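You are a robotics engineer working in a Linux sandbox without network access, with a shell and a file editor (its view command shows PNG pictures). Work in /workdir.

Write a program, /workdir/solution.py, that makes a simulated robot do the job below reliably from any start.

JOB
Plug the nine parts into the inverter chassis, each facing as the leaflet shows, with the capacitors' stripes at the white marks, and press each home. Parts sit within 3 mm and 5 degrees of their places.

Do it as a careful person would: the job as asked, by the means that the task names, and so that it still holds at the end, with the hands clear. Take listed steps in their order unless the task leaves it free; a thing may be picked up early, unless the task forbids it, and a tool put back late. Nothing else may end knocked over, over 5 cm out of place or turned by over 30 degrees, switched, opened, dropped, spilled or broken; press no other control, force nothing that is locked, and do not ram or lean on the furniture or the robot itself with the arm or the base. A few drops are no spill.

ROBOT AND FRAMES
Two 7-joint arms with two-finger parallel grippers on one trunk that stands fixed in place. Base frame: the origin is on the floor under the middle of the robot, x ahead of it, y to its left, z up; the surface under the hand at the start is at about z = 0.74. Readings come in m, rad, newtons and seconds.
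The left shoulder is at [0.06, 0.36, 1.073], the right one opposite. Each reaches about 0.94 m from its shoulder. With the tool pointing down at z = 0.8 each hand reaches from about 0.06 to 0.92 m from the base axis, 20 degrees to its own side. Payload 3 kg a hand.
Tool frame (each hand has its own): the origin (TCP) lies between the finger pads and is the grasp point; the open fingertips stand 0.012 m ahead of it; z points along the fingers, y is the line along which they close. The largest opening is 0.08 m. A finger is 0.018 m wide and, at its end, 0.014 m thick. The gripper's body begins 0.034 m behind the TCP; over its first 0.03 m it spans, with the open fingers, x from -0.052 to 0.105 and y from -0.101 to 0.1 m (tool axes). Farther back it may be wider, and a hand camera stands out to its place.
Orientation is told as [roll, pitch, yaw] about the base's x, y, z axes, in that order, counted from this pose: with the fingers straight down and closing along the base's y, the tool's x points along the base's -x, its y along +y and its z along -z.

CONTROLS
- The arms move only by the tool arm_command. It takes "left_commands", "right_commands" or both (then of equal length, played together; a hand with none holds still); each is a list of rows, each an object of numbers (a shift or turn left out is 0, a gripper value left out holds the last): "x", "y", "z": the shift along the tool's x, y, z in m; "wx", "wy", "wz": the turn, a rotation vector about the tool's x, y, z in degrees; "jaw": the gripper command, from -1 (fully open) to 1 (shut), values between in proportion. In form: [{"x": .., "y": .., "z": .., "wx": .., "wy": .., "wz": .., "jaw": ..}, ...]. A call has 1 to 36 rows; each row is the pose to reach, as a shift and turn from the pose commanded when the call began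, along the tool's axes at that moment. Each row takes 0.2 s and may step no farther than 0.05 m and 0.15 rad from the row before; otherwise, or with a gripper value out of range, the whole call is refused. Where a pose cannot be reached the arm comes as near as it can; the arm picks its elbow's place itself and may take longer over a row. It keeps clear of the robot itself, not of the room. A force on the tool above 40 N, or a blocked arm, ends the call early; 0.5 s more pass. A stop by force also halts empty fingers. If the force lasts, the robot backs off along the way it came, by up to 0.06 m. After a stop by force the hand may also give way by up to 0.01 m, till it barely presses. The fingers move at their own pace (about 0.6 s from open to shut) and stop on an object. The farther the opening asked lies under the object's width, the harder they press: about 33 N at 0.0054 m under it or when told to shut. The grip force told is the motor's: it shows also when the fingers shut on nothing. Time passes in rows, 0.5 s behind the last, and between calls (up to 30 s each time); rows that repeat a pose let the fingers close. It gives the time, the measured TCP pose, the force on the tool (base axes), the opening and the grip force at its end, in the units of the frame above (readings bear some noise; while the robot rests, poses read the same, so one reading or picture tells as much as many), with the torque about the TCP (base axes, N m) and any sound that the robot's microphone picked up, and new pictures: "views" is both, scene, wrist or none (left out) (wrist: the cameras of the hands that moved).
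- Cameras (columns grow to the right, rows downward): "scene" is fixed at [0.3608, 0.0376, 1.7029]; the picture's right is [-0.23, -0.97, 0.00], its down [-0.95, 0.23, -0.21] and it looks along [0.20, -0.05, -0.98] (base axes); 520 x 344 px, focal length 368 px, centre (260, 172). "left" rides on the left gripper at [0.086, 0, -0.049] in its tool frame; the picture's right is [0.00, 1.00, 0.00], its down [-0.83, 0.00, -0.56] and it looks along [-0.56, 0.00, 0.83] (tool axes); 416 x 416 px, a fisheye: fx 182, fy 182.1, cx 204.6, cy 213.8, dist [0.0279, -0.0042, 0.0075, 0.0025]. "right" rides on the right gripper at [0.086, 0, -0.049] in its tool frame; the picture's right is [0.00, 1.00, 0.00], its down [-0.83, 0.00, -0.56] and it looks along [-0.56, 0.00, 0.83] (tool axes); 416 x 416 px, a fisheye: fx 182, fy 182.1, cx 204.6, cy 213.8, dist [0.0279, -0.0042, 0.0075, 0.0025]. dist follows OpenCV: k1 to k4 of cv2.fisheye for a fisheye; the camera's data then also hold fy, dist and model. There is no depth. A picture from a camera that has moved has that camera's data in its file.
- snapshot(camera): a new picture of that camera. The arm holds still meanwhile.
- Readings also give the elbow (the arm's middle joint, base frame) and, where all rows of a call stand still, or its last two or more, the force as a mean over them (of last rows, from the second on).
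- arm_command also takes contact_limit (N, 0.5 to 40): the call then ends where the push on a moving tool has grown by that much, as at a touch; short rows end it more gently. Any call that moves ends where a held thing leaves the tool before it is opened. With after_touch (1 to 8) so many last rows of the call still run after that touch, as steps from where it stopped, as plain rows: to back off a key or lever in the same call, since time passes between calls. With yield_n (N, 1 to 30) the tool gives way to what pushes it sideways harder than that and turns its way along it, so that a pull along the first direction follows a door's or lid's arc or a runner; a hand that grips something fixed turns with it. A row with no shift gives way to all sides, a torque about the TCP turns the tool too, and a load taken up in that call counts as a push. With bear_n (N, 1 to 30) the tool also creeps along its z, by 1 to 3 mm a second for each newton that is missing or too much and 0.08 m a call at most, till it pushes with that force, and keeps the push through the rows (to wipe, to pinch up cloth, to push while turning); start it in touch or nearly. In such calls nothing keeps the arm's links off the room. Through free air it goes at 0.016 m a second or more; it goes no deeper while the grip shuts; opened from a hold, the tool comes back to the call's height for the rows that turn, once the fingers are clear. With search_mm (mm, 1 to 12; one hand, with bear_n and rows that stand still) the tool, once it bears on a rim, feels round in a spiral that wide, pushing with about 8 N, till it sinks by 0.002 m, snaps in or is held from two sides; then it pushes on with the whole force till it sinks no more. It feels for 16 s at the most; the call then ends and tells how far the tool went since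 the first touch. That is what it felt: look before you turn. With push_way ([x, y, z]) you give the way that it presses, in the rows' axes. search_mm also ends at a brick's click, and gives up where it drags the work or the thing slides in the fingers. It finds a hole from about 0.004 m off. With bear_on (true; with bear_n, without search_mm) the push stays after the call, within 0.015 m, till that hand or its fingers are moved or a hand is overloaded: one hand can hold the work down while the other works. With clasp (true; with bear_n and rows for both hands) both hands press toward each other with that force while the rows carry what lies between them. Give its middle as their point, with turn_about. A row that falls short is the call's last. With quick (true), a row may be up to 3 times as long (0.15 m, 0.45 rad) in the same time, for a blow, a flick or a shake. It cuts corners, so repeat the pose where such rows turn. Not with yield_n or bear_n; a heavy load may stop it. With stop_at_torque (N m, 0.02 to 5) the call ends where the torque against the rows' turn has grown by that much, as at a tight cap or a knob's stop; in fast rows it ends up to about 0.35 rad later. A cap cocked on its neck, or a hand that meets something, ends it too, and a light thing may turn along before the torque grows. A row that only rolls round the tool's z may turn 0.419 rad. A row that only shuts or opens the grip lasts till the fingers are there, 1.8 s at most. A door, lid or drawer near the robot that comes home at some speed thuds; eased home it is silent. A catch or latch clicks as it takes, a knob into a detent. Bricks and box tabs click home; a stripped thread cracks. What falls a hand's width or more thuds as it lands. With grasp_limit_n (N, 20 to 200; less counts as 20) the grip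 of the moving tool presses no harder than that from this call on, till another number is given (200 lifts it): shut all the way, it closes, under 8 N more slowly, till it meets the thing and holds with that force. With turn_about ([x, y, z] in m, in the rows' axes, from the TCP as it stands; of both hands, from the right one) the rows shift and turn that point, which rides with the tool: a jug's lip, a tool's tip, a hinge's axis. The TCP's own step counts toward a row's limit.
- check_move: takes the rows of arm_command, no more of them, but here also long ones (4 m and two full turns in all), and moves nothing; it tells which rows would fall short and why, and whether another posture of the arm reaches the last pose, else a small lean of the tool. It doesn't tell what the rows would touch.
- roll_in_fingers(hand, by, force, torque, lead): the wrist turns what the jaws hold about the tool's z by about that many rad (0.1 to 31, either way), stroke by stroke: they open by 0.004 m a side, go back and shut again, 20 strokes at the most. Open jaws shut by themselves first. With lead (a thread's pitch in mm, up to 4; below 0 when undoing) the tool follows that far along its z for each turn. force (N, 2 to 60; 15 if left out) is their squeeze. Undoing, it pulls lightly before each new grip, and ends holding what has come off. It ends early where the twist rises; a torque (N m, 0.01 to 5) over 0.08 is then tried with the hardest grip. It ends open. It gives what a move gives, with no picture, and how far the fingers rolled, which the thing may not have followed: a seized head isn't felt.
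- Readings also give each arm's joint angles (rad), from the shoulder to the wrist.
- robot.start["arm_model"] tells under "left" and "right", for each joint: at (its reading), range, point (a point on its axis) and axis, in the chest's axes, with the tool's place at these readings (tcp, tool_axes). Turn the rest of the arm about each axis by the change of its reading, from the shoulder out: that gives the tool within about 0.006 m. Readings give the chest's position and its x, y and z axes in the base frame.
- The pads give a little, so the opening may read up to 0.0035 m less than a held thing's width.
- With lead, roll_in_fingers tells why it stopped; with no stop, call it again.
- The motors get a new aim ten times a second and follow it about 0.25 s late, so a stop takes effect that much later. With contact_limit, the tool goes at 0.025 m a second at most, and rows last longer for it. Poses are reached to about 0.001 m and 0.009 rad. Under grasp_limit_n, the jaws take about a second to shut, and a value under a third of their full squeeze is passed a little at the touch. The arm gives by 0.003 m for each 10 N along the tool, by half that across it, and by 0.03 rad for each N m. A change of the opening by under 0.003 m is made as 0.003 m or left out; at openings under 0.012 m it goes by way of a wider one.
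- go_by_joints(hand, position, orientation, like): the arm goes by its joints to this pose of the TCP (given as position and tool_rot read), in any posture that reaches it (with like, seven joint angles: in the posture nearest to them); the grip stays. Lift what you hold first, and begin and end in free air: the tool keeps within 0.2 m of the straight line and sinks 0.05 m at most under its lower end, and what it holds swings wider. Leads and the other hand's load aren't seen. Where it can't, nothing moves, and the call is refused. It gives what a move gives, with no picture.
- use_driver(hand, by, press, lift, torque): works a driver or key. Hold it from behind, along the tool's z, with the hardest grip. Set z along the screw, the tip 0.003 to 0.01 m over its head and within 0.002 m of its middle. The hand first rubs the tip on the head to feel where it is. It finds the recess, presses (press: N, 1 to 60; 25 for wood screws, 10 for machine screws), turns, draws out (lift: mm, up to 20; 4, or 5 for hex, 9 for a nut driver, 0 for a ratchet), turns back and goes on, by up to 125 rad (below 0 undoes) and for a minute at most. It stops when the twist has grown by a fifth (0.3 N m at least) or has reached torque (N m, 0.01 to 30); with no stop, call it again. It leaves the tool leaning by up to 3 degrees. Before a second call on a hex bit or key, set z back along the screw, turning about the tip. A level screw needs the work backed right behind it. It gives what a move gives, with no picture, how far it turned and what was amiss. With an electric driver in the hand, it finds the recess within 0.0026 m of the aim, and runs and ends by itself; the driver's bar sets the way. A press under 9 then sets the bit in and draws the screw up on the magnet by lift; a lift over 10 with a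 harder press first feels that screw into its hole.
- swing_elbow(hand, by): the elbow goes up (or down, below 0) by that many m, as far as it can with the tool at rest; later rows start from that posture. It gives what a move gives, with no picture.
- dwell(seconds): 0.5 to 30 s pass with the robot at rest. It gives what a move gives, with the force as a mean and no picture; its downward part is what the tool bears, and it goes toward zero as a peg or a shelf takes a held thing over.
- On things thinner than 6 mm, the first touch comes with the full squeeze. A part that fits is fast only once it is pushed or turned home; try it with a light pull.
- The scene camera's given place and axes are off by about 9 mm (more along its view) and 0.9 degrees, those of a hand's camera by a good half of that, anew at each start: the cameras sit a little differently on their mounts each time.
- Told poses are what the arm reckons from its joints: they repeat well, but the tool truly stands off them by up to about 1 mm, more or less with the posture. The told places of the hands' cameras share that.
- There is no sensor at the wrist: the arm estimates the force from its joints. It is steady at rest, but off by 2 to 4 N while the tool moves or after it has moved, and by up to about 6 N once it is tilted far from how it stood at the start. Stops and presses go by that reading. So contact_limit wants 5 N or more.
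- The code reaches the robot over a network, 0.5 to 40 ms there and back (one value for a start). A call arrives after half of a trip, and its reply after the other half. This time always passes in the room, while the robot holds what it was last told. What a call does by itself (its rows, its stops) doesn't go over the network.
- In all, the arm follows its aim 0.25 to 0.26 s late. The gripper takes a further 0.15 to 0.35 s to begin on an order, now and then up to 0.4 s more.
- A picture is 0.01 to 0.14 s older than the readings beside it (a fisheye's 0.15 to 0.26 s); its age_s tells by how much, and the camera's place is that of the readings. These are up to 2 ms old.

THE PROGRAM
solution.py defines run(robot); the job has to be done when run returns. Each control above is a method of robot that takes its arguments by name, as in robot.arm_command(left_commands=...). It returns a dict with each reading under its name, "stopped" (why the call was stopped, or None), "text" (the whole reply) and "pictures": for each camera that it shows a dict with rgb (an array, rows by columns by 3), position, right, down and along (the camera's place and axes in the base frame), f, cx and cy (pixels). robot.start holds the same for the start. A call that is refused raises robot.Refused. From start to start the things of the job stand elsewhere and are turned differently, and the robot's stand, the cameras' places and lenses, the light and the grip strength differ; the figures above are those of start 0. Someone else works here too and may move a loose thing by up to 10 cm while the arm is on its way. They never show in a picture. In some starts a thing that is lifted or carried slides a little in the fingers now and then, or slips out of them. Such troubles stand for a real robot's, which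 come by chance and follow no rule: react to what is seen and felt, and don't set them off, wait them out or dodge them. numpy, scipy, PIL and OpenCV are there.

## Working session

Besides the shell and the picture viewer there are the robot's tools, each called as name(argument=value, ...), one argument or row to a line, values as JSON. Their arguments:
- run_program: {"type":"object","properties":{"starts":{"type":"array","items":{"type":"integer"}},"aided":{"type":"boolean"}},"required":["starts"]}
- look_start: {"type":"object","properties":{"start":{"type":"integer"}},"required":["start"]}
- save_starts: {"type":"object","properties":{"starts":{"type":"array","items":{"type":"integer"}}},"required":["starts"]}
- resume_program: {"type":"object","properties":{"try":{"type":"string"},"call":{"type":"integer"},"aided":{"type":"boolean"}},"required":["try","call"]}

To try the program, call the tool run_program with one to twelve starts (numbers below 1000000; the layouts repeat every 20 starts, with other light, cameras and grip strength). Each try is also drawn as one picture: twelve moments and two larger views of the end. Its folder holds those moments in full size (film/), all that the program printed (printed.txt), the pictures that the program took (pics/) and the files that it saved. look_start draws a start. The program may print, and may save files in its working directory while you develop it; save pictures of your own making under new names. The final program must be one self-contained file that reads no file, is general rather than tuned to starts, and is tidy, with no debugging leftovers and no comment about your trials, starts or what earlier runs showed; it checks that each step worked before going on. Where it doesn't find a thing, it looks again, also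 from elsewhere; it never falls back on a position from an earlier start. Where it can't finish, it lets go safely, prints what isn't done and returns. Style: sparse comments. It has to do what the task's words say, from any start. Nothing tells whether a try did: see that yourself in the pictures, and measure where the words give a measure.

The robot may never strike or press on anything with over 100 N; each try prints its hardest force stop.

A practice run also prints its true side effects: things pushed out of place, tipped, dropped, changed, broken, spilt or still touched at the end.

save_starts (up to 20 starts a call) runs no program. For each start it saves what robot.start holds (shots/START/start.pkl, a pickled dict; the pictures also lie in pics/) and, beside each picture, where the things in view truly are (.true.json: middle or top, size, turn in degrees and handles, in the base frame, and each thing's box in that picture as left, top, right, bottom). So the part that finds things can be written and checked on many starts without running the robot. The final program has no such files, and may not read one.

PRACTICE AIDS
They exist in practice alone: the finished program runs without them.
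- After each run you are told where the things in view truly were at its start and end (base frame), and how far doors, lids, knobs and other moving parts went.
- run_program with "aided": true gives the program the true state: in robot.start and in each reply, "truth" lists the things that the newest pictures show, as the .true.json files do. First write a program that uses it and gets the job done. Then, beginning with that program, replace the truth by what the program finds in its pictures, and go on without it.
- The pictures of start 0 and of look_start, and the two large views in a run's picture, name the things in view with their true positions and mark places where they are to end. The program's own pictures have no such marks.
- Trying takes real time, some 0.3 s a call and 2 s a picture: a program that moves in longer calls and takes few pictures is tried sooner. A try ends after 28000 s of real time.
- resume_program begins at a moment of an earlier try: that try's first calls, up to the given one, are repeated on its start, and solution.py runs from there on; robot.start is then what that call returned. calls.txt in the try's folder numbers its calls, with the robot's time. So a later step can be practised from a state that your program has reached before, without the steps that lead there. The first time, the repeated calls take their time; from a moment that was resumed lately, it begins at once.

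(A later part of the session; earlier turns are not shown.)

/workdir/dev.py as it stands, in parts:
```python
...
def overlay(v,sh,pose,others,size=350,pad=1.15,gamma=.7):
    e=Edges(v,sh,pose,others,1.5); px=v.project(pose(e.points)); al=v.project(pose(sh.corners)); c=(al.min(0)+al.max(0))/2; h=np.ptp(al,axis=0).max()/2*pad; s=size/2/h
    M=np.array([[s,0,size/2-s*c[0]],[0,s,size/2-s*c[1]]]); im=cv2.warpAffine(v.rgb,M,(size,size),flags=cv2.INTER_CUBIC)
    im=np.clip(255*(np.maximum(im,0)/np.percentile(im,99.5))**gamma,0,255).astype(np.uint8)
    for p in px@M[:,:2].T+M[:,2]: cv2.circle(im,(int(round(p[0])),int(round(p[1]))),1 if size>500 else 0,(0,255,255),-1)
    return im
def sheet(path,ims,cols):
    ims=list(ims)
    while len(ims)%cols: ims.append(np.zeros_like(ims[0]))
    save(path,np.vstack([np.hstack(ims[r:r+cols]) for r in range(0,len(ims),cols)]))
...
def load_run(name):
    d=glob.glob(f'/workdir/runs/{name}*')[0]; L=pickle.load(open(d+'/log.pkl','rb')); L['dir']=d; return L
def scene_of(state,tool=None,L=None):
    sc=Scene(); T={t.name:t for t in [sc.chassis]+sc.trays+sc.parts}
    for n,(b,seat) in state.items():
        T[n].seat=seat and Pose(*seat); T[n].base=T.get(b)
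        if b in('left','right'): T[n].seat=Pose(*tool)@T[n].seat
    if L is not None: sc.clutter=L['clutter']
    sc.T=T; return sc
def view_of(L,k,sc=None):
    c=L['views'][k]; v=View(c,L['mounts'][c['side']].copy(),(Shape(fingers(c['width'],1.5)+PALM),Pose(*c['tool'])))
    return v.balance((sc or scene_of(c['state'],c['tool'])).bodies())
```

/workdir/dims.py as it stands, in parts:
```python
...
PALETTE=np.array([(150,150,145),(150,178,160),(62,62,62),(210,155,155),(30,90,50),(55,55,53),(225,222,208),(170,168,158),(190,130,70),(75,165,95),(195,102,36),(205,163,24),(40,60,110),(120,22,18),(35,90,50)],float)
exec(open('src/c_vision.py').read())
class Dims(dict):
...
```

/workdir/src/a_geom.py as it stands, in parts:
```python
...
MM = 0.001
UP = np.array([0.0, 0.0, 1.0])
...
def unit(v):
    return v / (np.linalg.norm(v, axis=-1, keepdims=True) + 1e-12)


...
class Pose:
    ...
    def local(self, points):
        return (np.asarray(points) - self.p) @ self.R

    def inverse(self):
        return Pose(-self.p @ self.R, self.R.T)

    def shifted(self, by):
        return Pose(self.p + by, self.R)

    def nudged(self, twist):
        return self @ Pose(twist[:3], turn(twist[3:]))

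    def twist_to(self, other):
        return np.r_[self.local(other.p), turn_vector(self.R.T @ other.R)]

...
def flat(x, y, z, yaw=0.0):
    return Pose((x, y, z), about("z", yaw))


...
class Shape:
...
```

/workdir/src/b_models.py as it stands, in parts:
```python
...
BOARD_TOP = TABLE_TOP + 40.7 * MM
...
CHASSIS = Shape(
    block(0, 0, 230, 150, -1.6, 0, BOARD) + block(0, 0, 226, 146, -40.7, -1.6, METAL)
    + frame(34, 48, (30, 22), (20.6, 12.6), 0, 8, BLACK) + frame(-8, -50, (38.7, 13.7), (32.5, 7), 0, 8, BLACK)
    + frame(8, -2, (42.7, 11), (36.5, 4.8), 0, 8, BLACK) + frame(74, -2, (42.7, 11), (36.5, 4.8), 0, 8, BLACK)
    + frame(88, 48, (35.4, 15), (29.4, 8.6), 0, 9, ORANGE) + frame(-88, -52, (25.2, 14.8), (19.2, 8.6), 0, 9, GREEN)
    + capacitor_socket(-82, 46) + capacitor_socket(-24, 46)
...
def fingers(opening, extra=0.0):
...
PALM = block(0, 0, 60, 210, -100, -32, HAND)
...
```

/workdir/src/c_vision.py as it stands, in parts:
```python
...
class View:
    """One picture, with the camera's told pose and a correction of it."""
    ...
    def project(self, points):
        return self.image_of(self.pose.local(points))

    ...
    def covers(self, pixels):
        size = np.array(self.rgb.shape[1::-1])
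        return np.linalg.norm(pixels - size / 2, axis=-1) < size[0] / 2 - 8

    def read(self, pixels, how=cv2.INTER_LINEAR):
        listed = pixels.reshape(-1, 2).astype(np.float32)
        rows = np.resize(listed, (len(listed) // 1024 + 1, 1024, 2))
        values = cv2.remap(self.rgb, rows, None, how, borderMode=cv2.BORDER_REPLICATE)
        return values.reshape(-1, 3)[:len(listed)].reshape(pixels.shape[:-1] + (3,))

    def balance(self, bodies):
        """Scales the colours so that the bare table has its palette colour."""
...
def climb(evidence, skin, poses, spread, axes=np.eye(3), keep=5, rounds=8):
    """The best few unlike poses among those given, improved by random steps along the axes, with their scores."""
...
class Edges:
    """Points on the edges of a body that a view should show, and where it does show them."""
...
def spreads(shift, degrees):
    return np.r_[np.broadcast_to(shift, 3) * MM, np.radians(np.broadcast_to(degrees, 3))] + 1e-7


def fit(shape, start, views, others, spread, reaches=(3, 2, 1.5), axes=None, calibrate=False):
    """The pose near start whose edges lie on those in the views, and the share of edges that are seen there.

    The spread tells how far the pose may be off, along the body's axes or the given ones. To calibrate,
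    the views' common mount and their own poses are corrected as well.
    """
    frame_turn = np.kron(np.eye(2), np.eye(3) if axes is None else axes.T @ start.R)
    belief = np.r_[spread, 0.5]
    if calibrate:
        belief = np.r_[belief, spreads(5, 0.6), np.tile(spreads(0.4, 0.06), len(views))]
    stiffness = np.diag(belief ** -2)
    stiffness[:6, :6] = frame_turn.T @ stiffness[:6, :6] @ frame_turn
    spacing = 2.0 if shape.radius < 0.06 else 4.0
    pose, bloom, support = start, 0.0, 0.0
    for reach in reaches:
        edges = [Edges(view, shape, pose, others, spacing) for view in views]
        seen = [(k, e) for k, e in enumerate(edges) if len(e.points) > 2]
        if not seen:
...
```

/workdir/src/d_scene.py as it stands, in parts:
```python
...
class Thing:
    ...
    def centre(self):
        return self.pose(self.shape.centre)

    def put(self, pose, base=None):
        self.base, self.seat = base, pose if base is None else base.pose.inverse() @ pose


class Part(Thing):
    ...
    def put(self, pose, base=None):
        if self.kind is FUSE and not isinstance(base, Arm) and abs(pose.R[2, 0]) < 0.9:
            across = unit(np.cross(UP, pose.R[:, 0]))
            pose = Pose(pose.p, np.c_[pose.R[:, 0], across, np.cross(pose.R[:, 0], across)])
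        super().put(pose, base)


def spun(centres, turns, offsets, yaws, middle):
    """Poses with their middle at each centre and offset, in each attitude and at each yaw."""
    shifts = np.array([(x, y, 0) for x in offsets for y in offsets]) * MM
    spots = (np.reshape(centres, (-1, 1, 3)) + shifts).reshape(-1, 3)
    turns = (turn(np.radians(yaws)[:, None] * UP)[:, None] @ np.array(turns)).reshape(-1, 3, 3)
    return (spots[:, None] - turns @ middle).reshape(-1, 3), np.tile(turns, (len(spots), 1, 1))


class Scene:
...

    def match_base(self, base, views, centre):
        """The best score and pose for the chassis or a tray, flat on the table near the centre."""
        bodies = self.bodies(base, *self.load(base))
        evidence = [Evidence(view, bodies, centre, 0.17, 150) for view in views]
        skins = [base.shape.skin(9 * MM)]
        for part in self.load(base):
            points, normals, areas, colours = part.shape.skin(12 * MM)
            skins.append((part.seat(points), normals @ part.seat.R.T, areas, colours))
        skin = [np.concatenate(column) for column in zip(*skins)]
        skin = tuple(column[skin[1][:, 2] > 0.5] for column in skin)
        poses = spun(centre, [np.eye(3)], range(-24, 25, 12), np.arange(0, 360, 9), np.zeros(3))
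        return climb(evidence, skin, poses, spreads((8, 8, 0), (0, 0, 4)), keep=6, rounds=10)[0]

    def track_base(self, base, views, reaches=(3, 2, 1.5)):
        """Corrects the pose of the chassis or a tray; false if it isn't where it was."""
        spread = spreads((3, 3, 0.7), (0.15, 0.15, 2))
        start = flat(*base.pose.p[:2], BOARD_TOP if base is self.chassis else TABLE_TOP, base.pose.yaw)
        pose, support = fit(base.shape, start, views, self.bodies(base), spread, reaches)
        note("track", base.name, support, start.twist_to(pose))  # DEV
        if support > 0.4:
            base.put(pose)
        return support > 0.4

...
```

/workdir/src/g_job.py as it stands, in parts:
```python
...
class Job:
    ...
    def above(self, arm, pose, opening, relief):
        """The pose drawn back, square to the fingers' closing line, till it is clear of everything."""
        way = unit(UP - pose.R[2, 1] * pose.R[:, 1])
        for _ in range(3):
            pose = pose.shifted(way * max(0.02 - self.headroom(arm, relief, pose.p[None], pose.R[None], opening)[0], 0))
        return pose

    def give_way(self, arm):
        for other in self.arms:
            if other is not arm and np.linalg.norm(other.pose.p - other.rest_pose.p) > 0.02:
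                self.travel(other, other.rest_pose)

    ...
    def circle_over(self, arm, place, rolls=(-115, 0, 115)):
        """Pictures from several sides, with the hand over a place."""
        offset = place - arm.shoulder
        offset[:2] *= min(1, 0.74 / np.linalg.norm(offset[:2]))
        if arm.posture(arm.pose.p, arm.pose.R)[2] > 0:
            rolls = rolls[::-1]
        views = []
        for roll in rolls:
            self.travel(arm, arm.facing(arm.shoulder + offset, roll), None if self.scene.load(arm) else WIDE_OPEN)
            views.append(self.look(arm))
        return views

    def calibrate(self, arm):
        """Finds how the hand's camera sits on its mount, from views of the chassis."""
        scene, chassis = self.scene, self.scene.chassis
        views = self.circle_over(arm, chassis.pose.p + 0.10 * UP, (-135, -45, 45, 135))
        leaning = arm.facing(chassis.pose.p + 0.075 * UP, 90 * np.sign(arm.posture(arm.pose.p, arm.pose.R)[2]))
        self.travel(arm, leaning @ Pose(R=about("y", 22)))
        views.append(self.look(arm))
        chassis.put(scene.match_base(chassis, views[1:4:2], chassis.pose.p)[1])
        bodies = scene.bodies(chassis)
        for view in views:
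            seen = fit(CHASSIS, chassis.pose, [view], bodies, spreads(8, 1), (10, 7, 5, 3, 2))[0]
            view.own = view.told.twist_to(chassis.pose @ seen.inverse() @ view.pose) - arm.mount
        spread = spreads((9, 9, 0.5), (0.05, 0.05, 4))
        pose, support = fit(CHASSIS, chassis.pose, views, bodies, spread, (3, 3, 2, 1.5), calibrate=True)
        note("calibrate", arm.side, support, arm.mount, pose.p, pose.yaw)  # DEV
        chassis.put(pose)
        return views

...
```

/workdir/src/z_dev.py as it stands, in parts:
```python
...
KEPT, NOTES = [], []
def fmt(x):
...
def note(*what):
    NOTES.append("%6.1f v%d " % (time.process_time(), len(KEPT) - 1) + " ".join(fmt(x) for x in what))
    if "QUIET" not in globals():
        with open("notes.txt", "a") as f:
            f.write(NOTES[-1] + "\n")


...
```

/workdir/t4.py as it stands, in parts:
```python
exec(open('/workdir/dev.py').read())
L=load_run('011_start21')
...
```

View /workdir/v/a.png

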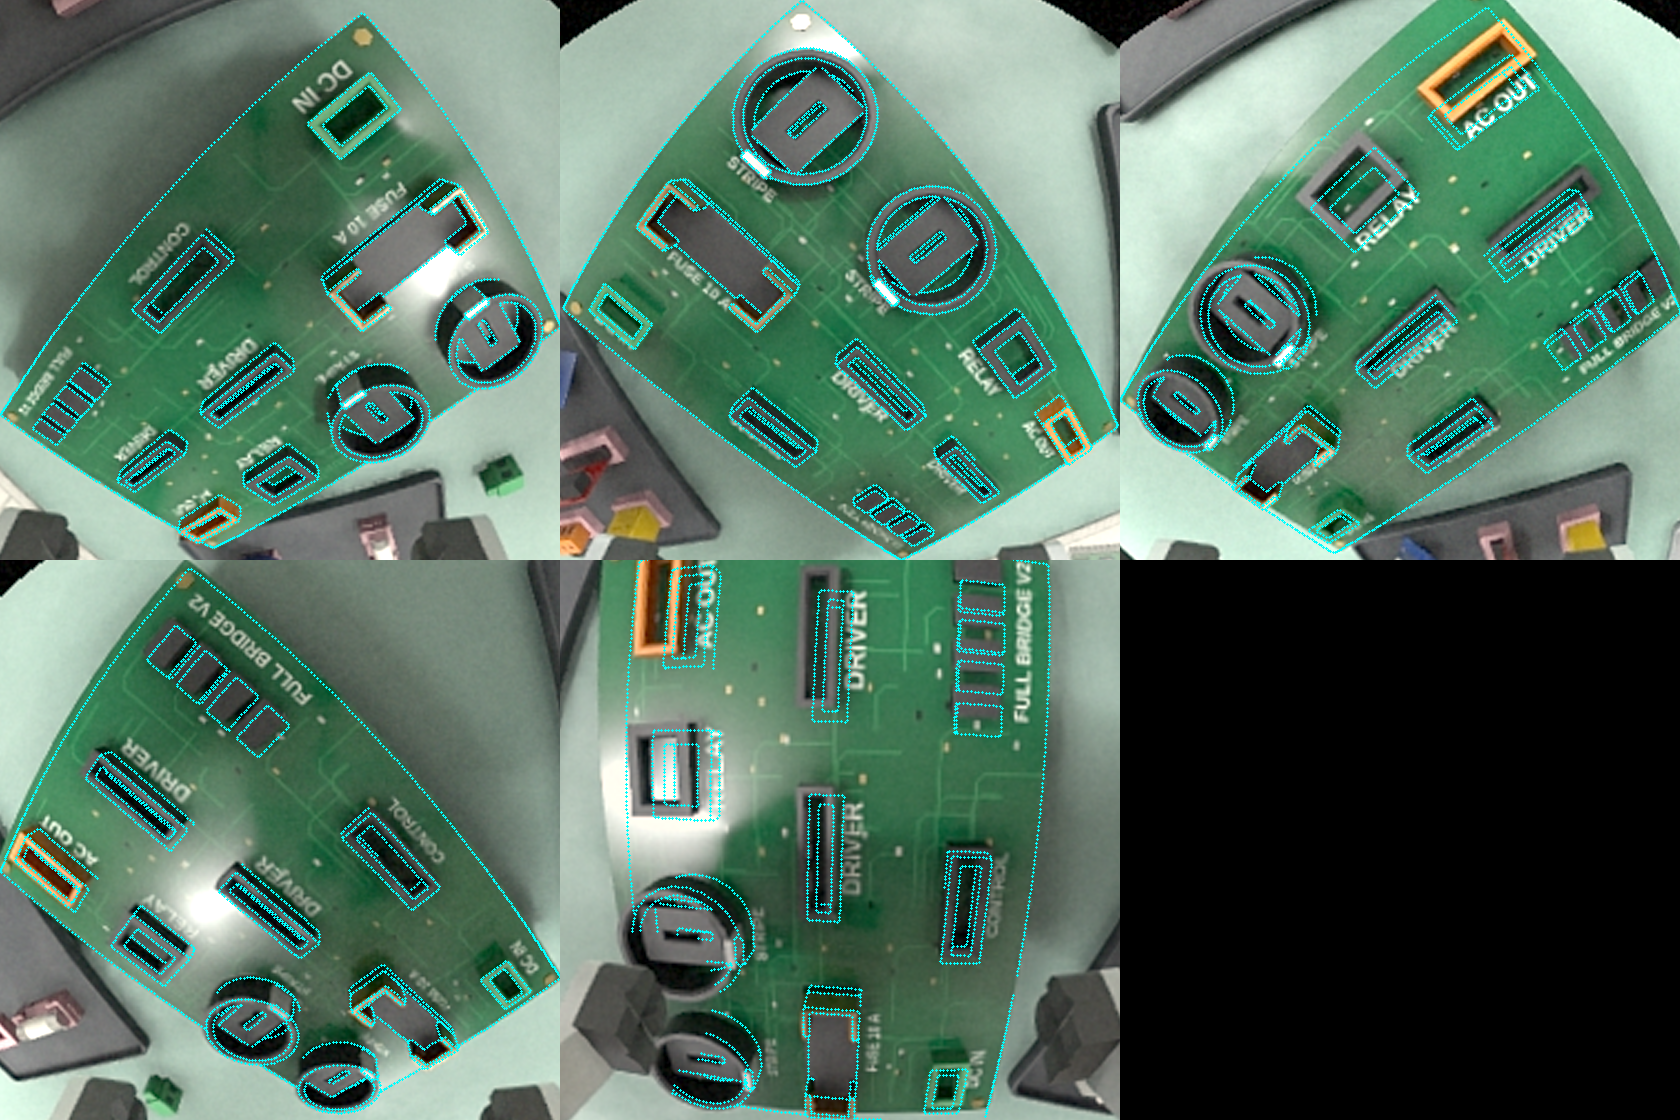

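```bash
cd /workdir && python3 - <<'E'
p='src/d_scene.py'; s=open(p).read()
s=s.replace('''    def track_base(self, base''','''    def calibrate(self, views):
        """Corrects the chassis' pose and the camera mount that the views share; true if all views agree."""
        chassis, bodies = self.chassis, self.bodies(self.chassis)
        for lifts in ((0, 9, -9), (0, 5, -5), (0,), (0,)):
            supports = []
            for view in views:
                view.own = np.zeros(6)
                seen, support = max((fit(CHASSIS, chassis.pose.shifted(lift * MM * UP), [view], bodies, spreads(6, 0.5),
                                         (10, 7, 5, 3, 2)) for lift in lifts), key=lambda f: f[1])
                view.own = view.told.twist_to(chassis.pose @ seen.inverse() @ view.pose) - view.mount
                supports.append(support)
            good = [view for view, support in zip(views, supports) if support > 0.75 * max(supports)]
            start = flat(*chassis.pose.p[:2], BOARD_TOP, chassis.pose.yaw)
            pose, support = fit(CHASSIS, start, good, bodies, spreads((9, 9, 0.3), (0.05, 0.05, 4)), (3, 3, 2, 1.5),
                                calibrate=True)
            note("calibrate", support, np.round(supports, 2), views[0].mount, pose.p, pose.yaw)  # DEV
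            chassis.put(pose)
            if len(good) == len(views) and support > 0.45:
                return True
        return len(good) > 2 and support > 0.45

    def track_base(self, base''')
open(p,'w').write(s)
p='src/c_vision.py'; s=open(p).read()
s=s.replace("spreads(5, 0.6), np.tile","spreads((5, 5, 9), 0.6), np.tile")
open(p,'w').write(s)
p='src/g_job.py'; s=open(p).read()
a=s.index("        bodies = scene.bodies(chassis)\n        for view in views:"); b=s.index("        return views\n\n    def survey")
s=s[:a]+"        scene.calibrate(views)\n"+s[b:]
open(p,'w').write(s)
E
cat > t5.py <<'E'
exec(open('/workdir/dev.py').read())
rng=np.random.default_rng(int(sys.argv[1]))
for r in sys.argv[2:]:
    L=load_run(r)
    for side,ks in(('left',range(2,7)),('right',range(7,12))):
      for trial in range(3):
        sc=scene_of(L['views'][2]['state'],L['views'][2]['tool'])
        mount=np.zeros(6); views=[view_of(L,k,sc) for k in ks]
        extra=np.zeros(6) if trial==0 else L['mounts'][side]-rng.normal(size=6)*spreads((6,6,11),0.7)
        for v in views: v.mount=mount; v.told=v.told.nudged(extra)
        ch=sc.chassis; t=time.time(); NOTES.clear()
        ch.put(sc.match_base(ch,views[1:4:2],ch.pose.p)[1])
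        ok=sc.calibrate(views)
        print(r,side,ok,len(NOTES),'%.1fs'%(time.time()-t),NOTES[-1][20:],'tot',fmt(mount+extra))
E
(python3 t5.py 1 009 010 011_start21 > o1.txt &  python3 t5.py 2 011_start23 011_start24 011_start31 > o2.txt; wait); cat o1.txt o2.txt | cut -c1-220
```

```text
009 left True 4 13.8s  0.77 [0.74, 0.82, 0.84, 0.62, 0.7] [2.6 -3.3 -1.9 | -0.09 0.23 0.15] [0.6152, 0.1521, 0.7807] 22.34 tot [2.6 -3.3 -1.9 | -0.09 0.23 0.15]
009 left True 4 11.4s  0.77 [0.73, 0.82, 0.83, 0.62, 0.7] [3.2 4.5 2.9 | -0.89 0.44 0.66] [0.6152, 0.1521, 0.7807] 22.51 tot [2.3 -3.2 -2.0 | -0.09 0.32 -0.00]
009 left True 4 13.3s  0.77 [0.73, 0.82, 0.84, 0.62, 0.7] [-2.2 2.9 3.3 | 0.22 -0.12 0.65] [0.6152, 0.1521, 0.7807] 22.61 tot [2.2 -3.4 -1.9 | -0.10 0.37 -0.08]
009 right True 1 5.8s  0.67 [0.73, 0.62, 0.65, 0.71, 0.61] [-2.3 -2.1 10.2 | 0.37 -0.49 0.33] [0.6152, 0.1524, 0.7807] 22.35 tot [-2.3 -2.1 10.2 | 0.37 -0.49 0.33]
009 right True 2 8.6s  0.67 [0.74, 0.63, 0.65, 0.71, 0.61] [-4.1 -0.8 -5.5 | 0.42 -0.09 -0.01] [0.6152, 0.1523, 0.7807] 22.11 tot [-2.0 -2.1 10.2 | 0.37 -0.63 0.53]
009 right True 1 5.8s  0.67 [0.74, 0.63, 0.66, 0.71, 0.61] [-4.5 -1.4 -0.0 | -0.18 0.84 0.80] [0.6152, 0.1524, 0.7807] 22.21 tot [-2.0 -2.2 10.3 | 0.38 -0.57 0.44]
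010 left True 1 4.2s  0.70 [0.67, 0.75, 0.73, 0.66, 0.66] [0.3 0.4 -7.1 | 0.07 -0.33 0.13] [0.5994, 0.0253, 0.7807] 23.24 tot [0.3 0.4 -7.1 | 0.07 -0.33 0.13]
010 left False 4 9.9s  0.74 [0.13, 0.75, 0.12, 0.21, 0.13] [0.0 -1.0 4.7 | -0.19 0.11 0.08] [0.6181, 0.0328, 0.7807] 23.37 tot [16.6 10.7 -0.4 | 0.17 -0.37 0.05]
010 left False 4 9.3s  0.75 [0.18, 0.75, 0.22, 0.13, 0.18] [-0.0 -0.0 0.3 | 1.43 0.46 0.29] [0.5996, 0.0103, 0.7807] 23.46 tot [-12.4 7.0 -2.5 | 0.07 -0.33 -0.04]
010 right True 1 4.5s  0.76 [0.8, 0.74, 0.77, 0.77, 0.71] [-0.5 4.5 -3.7 | -0.27 -0.48 -0.09] [0.5993, 0.025, 0.7807] 23.32 tot [-0.5 4.5 -3.7 | -0.27 -0.48 -0.09]
010 right True 2 8.1s  0.76 [0.81, 0.74, 0.76, 0.77, 0.71] [-3.1 -9.8 1.6 | 0.07 -0.88 -0.44] [0.5993, 0.025, 0.7808] 23.27 tot [-0.5 4.5 -3.8 | -0.27 -0.50 -0.05]
010 right True 1 4.5s  0.76 [0.8, 0.74, 0.77, 0.77, 0.71] [-0.3 -5.6 -1.2 | 0.06 -0.05 -0.23] [0.5993, 0.025, 0.7808] 23.17 tot [-0.4 4.5 -3.7 | -0.27 -0.56 0.04]
011_start21 left True 2 8.1s  0.73 [0.74, 0.76, 0.77, 0.66, 0.73] [3.7 1.7 14.0 | 0.14 -0.34 -0.32] [0.615, 0.1531, 0.7807] 22.29 tot [3.7 1.7 14.0 | 0.14 -0.34 -0.32]
011_start21 left False 4 9.0s  0.76 [0.31, 0.76, 0.31, 0.26, 0.31] [-0.0 -0.0 0.3 | -0.49 0.10 0.07] [0.6064, 0.152, 0.7807] 20.70 tot [1.4 -4.5 9.6 | 0.30 -1.28 1.00]
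011_start21 left True 1 4.4s  0.73 [0.74, 0.76, 0.77, 0.66, 0.73] [4.2 -5.6 11.2 | -0.09 -0.43 -0.97] [0.615, 0.1531, 0.7807] 22.12 tot [3.9 1.7 14.0 | 0.14 -0.43 -0.16]
011_start21 right True 1 1.7s  0.76 [0.81, 0.72, 0.75, 0.78, 0.72] [3.4 4.2 -7.0 | 0.00 0.54 0.07] [0.6158, 0.152, 0.7807] 22.33 tot [3.4 4.2 -7.0 | 0.00 0.54 0.07]
011_start21 right True 1 1.7s  0.76 [0.81, 0.72, 0.75, 0.78, 0.72] [0.5 1.9 -11.6 | -0.77 0.11 -0.27] [0.6158, 0.152, 0.7807] 22.28 tot [3.6 4.1 -7.0 | 0.01 0.52 0.12]
011_start21 right True 2 3.2s  0.76 [0.81, 0.72, 0.75, 0.78, 0.71] [1.6 5.0 -18.9 | 0.18 0.78 -0.09] [0.6159, 0.152, 0.7807] 22.20 tot [3.5 4.2 -6.9 | 0.00 0.47 0.19]
011_start23 left True 1 6.1s  0.70 [0.71, 0.71, 0.74, 0.66, 0.68] [3.3 1.6 -4.1 | 0.00 0.60 0.03] [0.5564, -0.0402, 0.7807] 6.79 tot [3.3 1.6 -4.1 | 0.00 0.60 0.03]
011_start23 left True 1 4.2s  0.70 [0.71, 0.71, 0.73, 0.66, 0.68] [1.0 -3.2 -4.5 | -1.70 1.30 0.71] [0.5564, -0.0402, 0.7807] 6.87 tot [3.1 1.6 -4.0 | 0.02 0.64 -0.06]
011_start23 left True 2 8.8s  0.70 [0.71, 0.71, 0.74, 0.66, 0.68] [-1.7 4.7 3.0 | -0.38 0.61 -0.11] [0.5564, -0.0402, 0.7807] 6.65 tot [3.5 1.7 -4.1 | 0.01 0.52 0.15]
011_start23 right True 1 4.7s  0.74 [0.8, 0.7, 0.72, 0.76, 0.72] [-5.5 -0.5 -2.9 | -0.00 -0.00 0.38] [0.5569, -0.0403, 0.7807] 6.78 tot [-5.5 -0.5 -2.9 | -0.00 -0.00 0.38]
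011_start23 right True 1 4.3s  0.74 [0.8, 0.69, 0.72, 0.77, 0.73] [-1.7 -4.7 4.9 | -0.07 0.27 -0.23] [0.5568, -0.0403, 0.7807] 6.56 tot [-5.2 -0.5 -2.9 | -0.00 -0.12 0.56]
011_start23 right True 1 4.3s  0.74 [0.8, 0.69, 0.72, 0.77, 0.73] [0.8 -5.3 9.2 | 0.13 0.23 0.28] [0.5568, -0.0403, 0.7808] 6.79 tot [-5.5 -0.5 -2.9 | -0.00 -0.00 0.37]
011_start24 left True 1 5.8s  0.73 [0.71, 0.78, 0.83, 0.68, 0.69] [2.2 1.5 -9.8 | -0.37 0.36 0.20] [0.5306, 0.1441, 0.7807] 13.05 tot [2.2 1.5 -9.8 | -0.37 0.36 0.20]
011_start24 left False 4 9.3s  0.78 [0.22, 0.78, 0.44, 0.2, 0.16] [-0.1 -3.5 16.4 | -1.00 -1.27 -0.88] [0.5237, 0.155, 0.7807] 12.89 tot [8.1 -6.8 -15.9 | -0.22 0.31 0.37]
011_start24 left True 2 9.4s  0.73 [0.71, 0.78, 0.83, 0.68, 0.67] [4.9 0.6 11.7 | 0.50 0.18 0.15] [0.5306, 0.1441, 0.7807] 13.12 tot [2.0 1.3 -9.8 | -0.38 0.40 0.14]
011_start24 right True 1 4.2s  0.67 [0.75, 0.63, 0.63, 0.73, 0.64] [0.1 0.9 -7.0 | -0.01 0.06 0.04] [0.5297, 0.1443, 0.7807] 12.96 tot [0.1 0.9 -7.0 | -0.01 0.06 0.04]
011_start24 right True 1 5.5s  0.67 [0.75, 0.63, 0.64, 0.73, 0.64] [-1.6 5.2 -12.6 | -0.30 0.33 0.99] [0.5297, 0.1443, 0.7807] 13.28 tot [-0.5 0.9 -7.0 | -0.01 0.22 -0.24]
011_start24 right True 3 8.7s  0.67 [0.75, 0.63, 0.63, 0.73, 0.63] [-4.8 -6.4 -6.4 | 0.67 -0.04 0.71] [0.5297, 0.1443, 0.7807] 13.22 tot [-0.1 0.9 -7.1 | -0.02 0.19 -0.18]
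011_start31 left True 4 11.1s  0.69 [0.67, 0.77, 0.72, 0.55, 0.63] [4.2 -3.8 -5.6 | 0.10 -0.37 -0.11] [0.647, 0.1076, 0.7807] 169.39 tot [4.2 -3.8 -5.6 | 0.10 -0.37 -0.11]
011_start31 left False 4 9.2s  0.55 [0.29, 0.13, 0.18, 0.55, 0.23] [0.0 -1.2 5.6 | -0.96 0.42 0.29] [0.6518, 0.0925, 0.7807] 170.18 tot [15.5 -11.7 -11.3 | 0.13 -0.06 -0.70]
011_start31 left False 4 8.5s  0.58 [0.23, 0.26, 0.19, 0.55, 0.51] [1.7 5.7 25.7 | 0.18 -0.30 -0.42] [0.6475, 0.1067, 0.7807] 169.28 tot [5.4 -4.1 -5.8 | 0.09 -0.48 -0.03]
011_start31 right True 1 3.9s  0.68 [0.77, 0.68, 0.63, 0.69, 0.66] [6.8 5.8 -3.9 | 0.31 -0.51 -0.19] [0.6475, 0.1081, 0.7807] 169.65 tot [6.8 5.8 -3.9 | 0.31 -0.51 -0.19]
011_start31 right True 1 4.1s  0.68 [0.77, 0.68, 0.63, 0.69, 0.64] [4.4 -1.1 -2.2 | -0.06 0.25 -0.43] [0.6475, 0.1081, 0.7807] 169.27 tot [7.3 5.8 -3.9 | 0.32 -0.71 0.13]
011_start31 right False 4 8.2s  0.78 [0.78, 0.16, 0.24, 0.15, 0.22] [0.1 -4.2 19.9 | 0.07 0.59 0.40] [0.661, 0.1029, 0.7807] 169.05 tot [16.0 16.1 3.0 | 0.32 -0.97 0.22]
```

```bash
cd /workdir && python3 - <<'E'
p='src/d_scene.py'; s=open(p).read()
s=s.replace('''    def match_base(self, base, views, centre):
        """The best score and pose for the chassis or a tray, flat on the table near the centre."""''','''    def match_base(self, base, views, centre, yaws=range(0, 360, 9), rise=0):
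        """The best score and pose for the chassis or a tray, level and near the centre."""''')
s=s.replace('''        poses = spun(centre, [np.eye(3)], range(-24, 25, 12), np.arange(0, 360, 9), np.zeros(3))
        return climb(evidence, skin, poses, spreads((8, 8, 0), (0, 0, 4)), keep=6, rounds=10)[0]''','''        poses = spun(centre, [np.eye(3)], range(-24, 25, 12), yaws, np.zeros(3))
        return climb(evidence, skin, poses, spreads((8, 8, rise), (0, 0, 4)), keep=6, rounds=12)[0]''')
s=s.replace('''        for lifts in ((0, 9, -9), (0, 5, -5), (0,), (0,)):
            supports = []
            for view in views:
                view.own = np.zeros(6)
                seen, support = max((fit(CHASSIS, chassis.pose.shifted(lift * MM * UP), [view], bodies, spreads(6, 0.5),
                                         (10, 7, 5, 3, 2)) for lift in lifts), key=lambda f: f[1])
''','''        for _ in range(3):
            supports = []
            for view in views:
                view.own = np.zeros(6)
                rough = self.match_base(chassis, [view], chassis.pose.p, [chassis.pose.yaw], rise=8)[1]
                seen, support = max((fit(CHASSIS, start, [view], bodies, spreads(6, 0.7), (10, 7, 5, 3, 2))
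                                     for start in (chassis.pose, rough)), key=lambda f: f[1])
''')
s=s.replace("if support > 0.75 * max(supports)]","if support > 0.68 * max(supports)]")
open(p,'w').write(s)
E
export OMP_NUM_THREADS=1 OPENBLAS_NUM_THREADS=1; (python3 t5.py 1 009 010 011_start21 > o1.txt &  python3 t5.py 2 011_start23 011_start24 011_start31 > o2.txt; wait); cat o1.txt o2.txt | sed 's/\] \[[^]]*|[^]]*\] \[0/] [0/' | cut -c1-170
```

```text
009 left True 1 1.8s  0.74 [0.73, 0.82, 0.84, 0.62, 0.7] [0.6152, 0.1522, 0.7807] 22.33 tot [2.7 -3.4 -2.0 | -0.11 0.21 0.17]
009 left True 1 1.7s  0.74 [0.73, 0.82, 0.83, 0.62, 0.7] [0.6152, 0.1522, 0.7807] 22.48 tot [2.5 -3.3 -2.0 | -0.11 0.29 0.04]
009 left True 1 1.6s  0.74 [0.73, 0.82, 0.84, 0.62, 0.7] [0.6152, 0.1522, 0.7807] 22.57 tot [2.3 -3.5 -2.0 | -0.12 0.34 -0.04]
009 right True 1 1.7s  0.67 [0.73, 0.62, 0.65, 0.71, 0.61] [0.6152, 0.1524, 0.7807] 22.35 tot [-2.3 -2.1 10.2 | 0.37 -0.50 0.33]
009 right True 1 1.7s  0.67 [0.74, 0.63, 0.65, 0.71, 0.61] [0.6152, 0.1523, 0.7807] 22.11 tot [-2.0 -2.1 10.2 | 0.37 -0.63 0.54]
009 right True 1 1.6s  0.67 [0.74, 0.63, 0.66, 0.71, 0.61] [0.6152, 0.1524, 0.7807] 22.22 tot [-2.1 -2.2 10.3 | 0.38 -0.57 0.44]
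010 left True 1 1.5s  0.69 [0.67, 0.75, 0.73, 0.66, 0.66] [0.5994, 0.0253, 0.7807] 23.24 tot [0.3 0.4 -7.1 | 0.07 -0.33 0.13]
010 left True 1 1.6s  0.69 [0.67, 0.74, 0.73, 0.65, 0.64] [0.5994, 0.0253, 0.7807] 23.04 tot [0.7 0.4 -6.9 | 0.08 -0.45 0.30]
010 left True 1 1.6s  0.69 [0.67, 0.75, 0.72, 0.66, 0.62] [0.5994, 0.0253, 0.7807] 23.29 tot [0.2 0.6 -7.4 | 0.06 -0.32 0.08]
010 right True 1 1.5s  0.76 [0.8, 0.74, 0.77, 0.77, 0.71] [0.5993, 0.025, 0.7807] 23.33 tot [-0.5 4.5 -3.7 | -0.27 -0.48 -0.09]
010 right True 1 1.5s  0.76 [0.81, 0.74, 0.76, 0.77, 0.71] [0.5993, 0.025, 0.7808] 23.23 tot [-0.5 4.5 -3.8 | -0.27 -0.52 -0.01]
010 right True 1 1.5s  0.76 [0.8, 0.74, 0.76, 0.77, 0.71] [0.5993, 0.025, 0.7808] 23.18 tot [-0.4 4.5 -3.7 | -0.27 -0.56 0.03]
011_start21 left True 1 1.6s  0.73 [0.74, 0.76, 0.76, 0.66, 0.73] [0.615, 0.1531, 0.7807] 22.29 tot [3.7 1.7 14.0 | 0.14 -0.34 -0.31]
011_start21 left True 1 1.6s  0.73 [0.74, 0.76, 0.76, 0.66, 0.73] [0.6151, 0.1531, 0.7807] 21.87 tot [4.5 1.7 13.9 | 0.14 -0.57 0.05]
011_start21 left True 1 1.6s  0.73 [0.74, 0.76, 0.77, 0.65, 0.73] [0.615, 0.1531, 0.7807] 22.12 tot [3.9 1.7 14.0 | 0.14 -0.43 -0.17]
011_start21 right True 1 1.5s  0.76 [0.81, 0.72, 0.75, 0.78, 0.72] [0.6158, 0.152, 0.7807] 22.34 tot [3.4 4.2 -7.0 | 0.00 0.54 0.07]
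011_start21 right True 1 1.5s  0.76 [0.81, 0.72, 0.75, 0.78, 0.71] [0.6158, 0.152, 0.7807] 22.28 tot [3.6 4.1 -7.0 | 0.01 0.52 0.12]
011_start21 right True 1 1.6s  0.76 [0.81, 0.72, 0.74, 0.78, 0.72] [0.6159, 0.152, 0.7807] 22.21 tot [3.5 4.2 -6.9 | 0.00 0.47 0.18]
011_start23 left True 1 1.8s  0.70 [0.71, 0.71, 0.74, 0.66, 0.68] [0.5564, -0.0402, 0.7807] 6.78 tot [3.3 1.7 -4.1 | 0.01 0.60 0.04]
011_start23 left True 1 1.6s  0.70 [0.71, 0.71, 0.73, 0.66, 0.69] [0.5564, -0.0402, 0.7807] 6.88 tot [3.1 1.6 -4.0 | 0.02 0.64 -0.06]
011_start23 left True 1 1.6s  0.70 [0.71, 0.71, 0.74, 0.66, 0.69] [0.5564, -0.0402, 0.7807] 6.61 tot [3.6 1.7 -4.1 | 0.01 0.51 0.18]
011_start23 right True 1 1.6s  0.74 [0.8, 0.7, 0.72, 0.76, 0.72] [0.5569, -0.0403, 0.7807] 6.78 tot [-5.5 -0.5 -2.9 | -0.00 -0.00 0.38]
011_start23 right True 1 1.6s  0.74 [0.8, 0.69, 0.72, 0.77, 0.73] [0.5568, -0.0403, 0.7807] 6.55 tot [-5.2 -0.5 -2.9 | -0.00 -0.12 0.57]
011_start23 right True 1 1.5s  0.74 [0.8, 0.69, 0.72, 0.77, 0.73] [0.5568, -0.0403, 0.7808] 6.79 tot [-5.5 -0.5 -2.9 | 0.00 0.00 0.37]
011_start24 left True 1 1.5s  0.73 [0.71, 0.78, 0.83, 0.68, 0.69] [0.5306, 0.1441, 0.7807] 13.04 tot [2.2 1.5 -9.8 | -0.37 0.35 0.21]
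011_start24 left True 1 1.5s  0.73 [0.71, 0.77, 0.83, 0.68, 0.68] [0.5306, 0.1441, 0.7807] 12.92 tot [1.8 1.9 -10.1 | -0.36 0.31 0.31]
011_start24 left True 1 1.5s  0.73 [0.71, 0.78, 0.83, 0.68, 0.68] [0.5306, 0.1441, 0.7807] 13.14 tot [2.0 1.3 -9.8 | -0.38 0.41 0.13]
011_start24 right True 1 1.5s  0.67 [0.75, 0.63, 0.63, 0.73, 0.64] [0.5297, 0.1443, 0.7807] 12.96 tot [0.1 0.9 -7.0 | -0.01 0.06 0.05]
011_start24 right True 1 1.5s  0.67 [0.75, 0.63, 0.64, 0.73, 0.64] [0.5297, 0.1443, 0.7807] 13.29 tot [-0.5 0.8 -7.0 | -0.01 0.23 -0.24]
011_start24 right True 1 1.5s  0.67 [0.74, 0.63, 0.63, 0.73, 0.62] [0.5297, 0.1443, 0.7807] 13.20 tot [-0.1 1.0 -7.1 | -0.02 0.18 -0.16]
011_start31 left True 1 1.5s  0.66 [0.66, 0.77, 0.72, 0.55, 0.63] [0.6471, 0.1076, 0.7806] 169.43 tot [4.2 -3.7 -5.6 | 0.09 -0.38 -0.13]
011_start31 left True 1 1.5s  0.66 [0.66, 0.77, 0.72, 0.55, 0.62] [0.6471, 0.1076, 0.7806] 169.52 tot [4.1 -3.7 -5.6 | 0.10 -0.34 -0.22]
011_start31 left True 1 1.5s  0.66 [0.66, 0.76, 0.72, 0.55, 0.6] [0.6471, 0.1076, 0.7807] 169.23 tot [4.7 -3.8 -5.6 | 0.09 -0.48 0.03]
011_start31 right True 1 1.5s  0.68 [0.77, 0.68, 0.63, 0.69, 0.66] [0.6475, 0.1081, 0.7807] 169.64 tot [6.8 5.8 -3.9 | 0.31 -0.51 -0.19]
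011_start31 right True 1 1.5s  0.68 [0.77, 0.68, 0.63, 0.69, 0.64] [0.6475, 0.1081, 0.7807] 169.27 tot [7.3 5.8 -3.9 | 0.32 -0.71 0.13]
011_start31 right True 1 1.5s  0.68 [0.8, 0.65, 0.61, 0.68, 0.62] [0.6475, 0.1081, 0.7807] 169.29 tot [7.7 5.9 -3.6 | 0.33 -0.71 0.11]
```

```bash
cd /workdir && cat > t6.py <<'E'
exec(open('/workdir/dev.py').read())
L=load_run(sys.argv[1]); ims=[]
c=L['views'][-1]; end=scene_of(L['state'])
cands=[]
for k in range(12,len(L['views'])):
    c=L['views'][k]; sc=scene_of(c['state'],c['tool'])
    if k<24: sc=scene_of(L['views'][24]['state'],L['views'][24]['tool'])
    for n in('first driver card','second driver card'):
        p=sc.T[n]
        if not p.known or c['state'][n][0] in('left','right'): continue
        if p.base is not None: p.seat=p.nest if p.base is p.holder else p.socket
        v=View(c,L['mounts'][c['side']].copy(),(Shape(fingers(c['width'],1.5)+PALM),Pose(*c['tool'])))
        d=p.pose.local(v.pose.p)-p.shape.centre
        if np.linalg.norm(d)<0.2 and v.covers(v.project(p.pose(p.shape.corners))).all():
            v.balance(sc.bodies())
            e=Edges(v,p.shape,p.pose,sc.bodies(p),2); 
            cands.append((len(e.points)*(0.3+abs(unit(d)[1])),k,n,np.round(d*1000),overlay(v,p.shape,p.pose,sc.bodies(p),size=520,gamma=.55)))
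cands.sort(key=lambda c:-c[0])
for c in cands[:6]: print(c[:4])
sheet('v/a.png',[c[4] for c in cands[:6]],3)
E
python3 t6.py 010
```

```text
(np.float64(286.2202974911381), 33, 'first driver card', array([ 59., -81.,  86.]))
(np.float64(284.87713030602816), 22, 'second driver card', array([-22., -78., 110.]))
(np.float64(267.92657035685625), 56, 'first driver card', array([ 27., -37.,  87.]))
(np.float64(249.09644809394584), 21, 'first driver card', array([ -79., -108.,   97.]))
(np.float64(244.68011491641573), 56, 'second driver card', array([-39., -37.,  87.]))
(np.float64(224.49262754458658), 22, 'first driver card', array([ 58., -78., 110.]))
```

View /workdir/v/a.png

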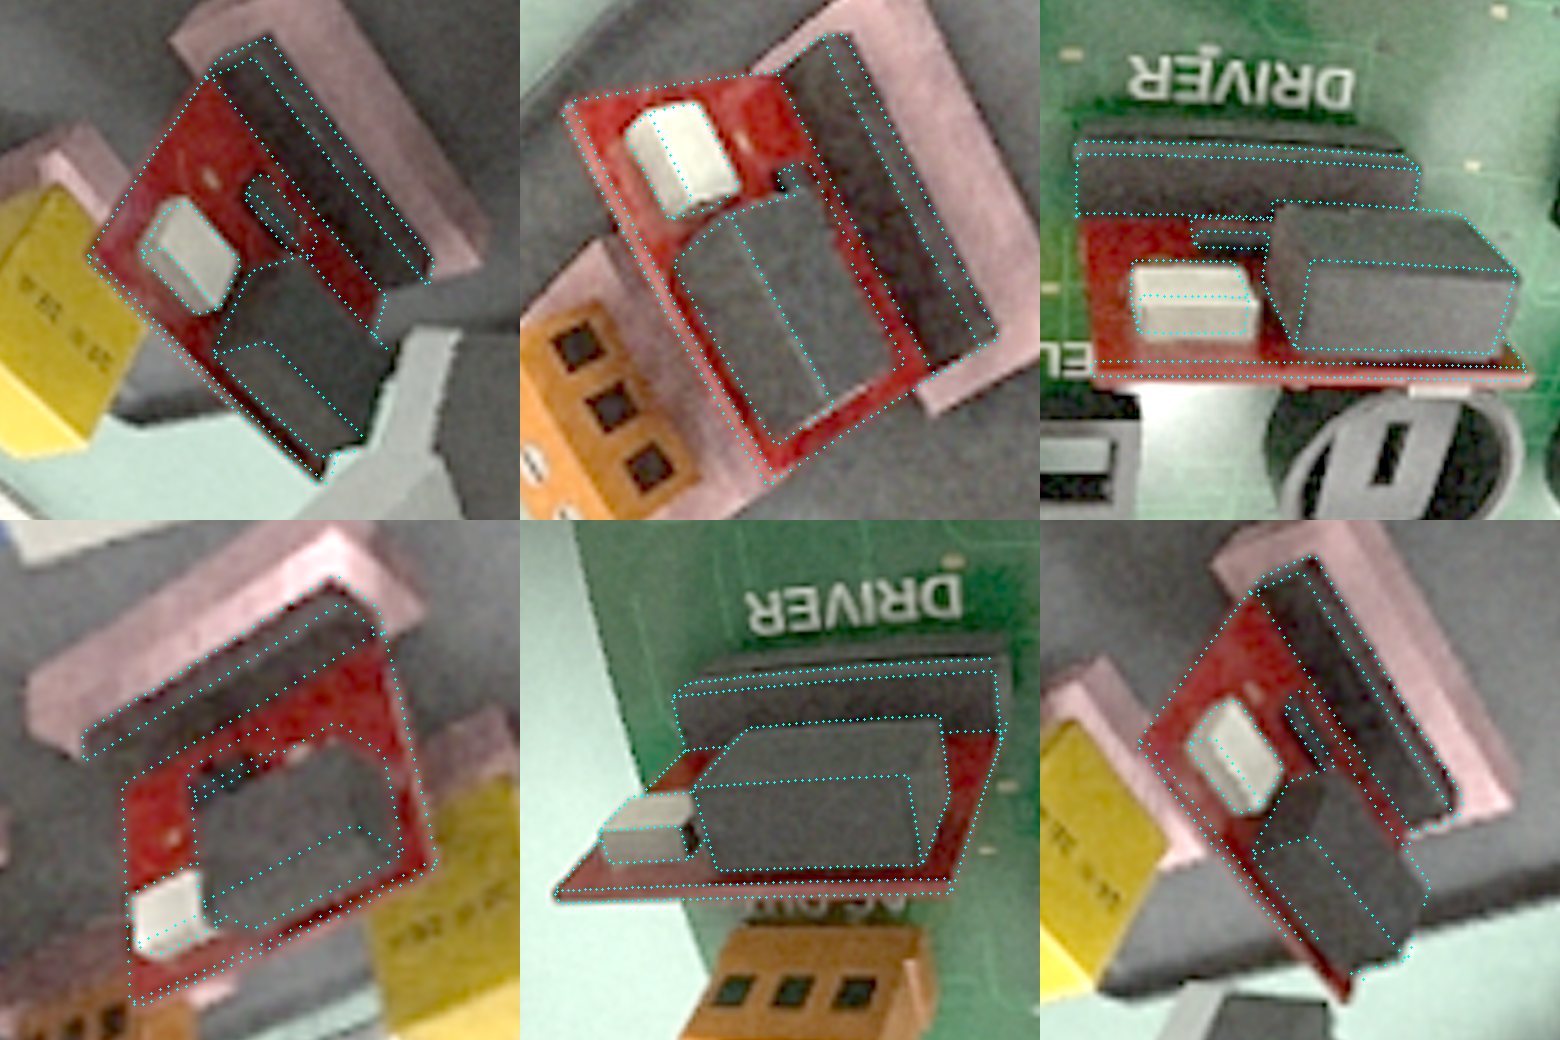

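```bash
cd /workdir && cat > t7.py <<'E'
exec(open('/workdir/dev.py').read())
ims=[]
for r,ks in(('011_start31',[(47,7),(48,7),(61,7),(62,8)]),('010',[(58,7),(59,7),(60,7),(61,8),(63,8),(15,7),(16,7),(17,8)])):
    L=load_run(r); print(len(L['views']))
    for k,i in ks:
        c=L['views'][max(k,24)]; sc=scene_of(c['state'],c['tool']); v=view_of(L,k,sc); p=sc.parts[i]
        ims.append(overlay(v,p.shape,p.pose,sc.bodies(p),size=400,gamma=.7))
sheet('v/a.png',ims,4)
E
python3 t7.py
```

```text
65
64
```

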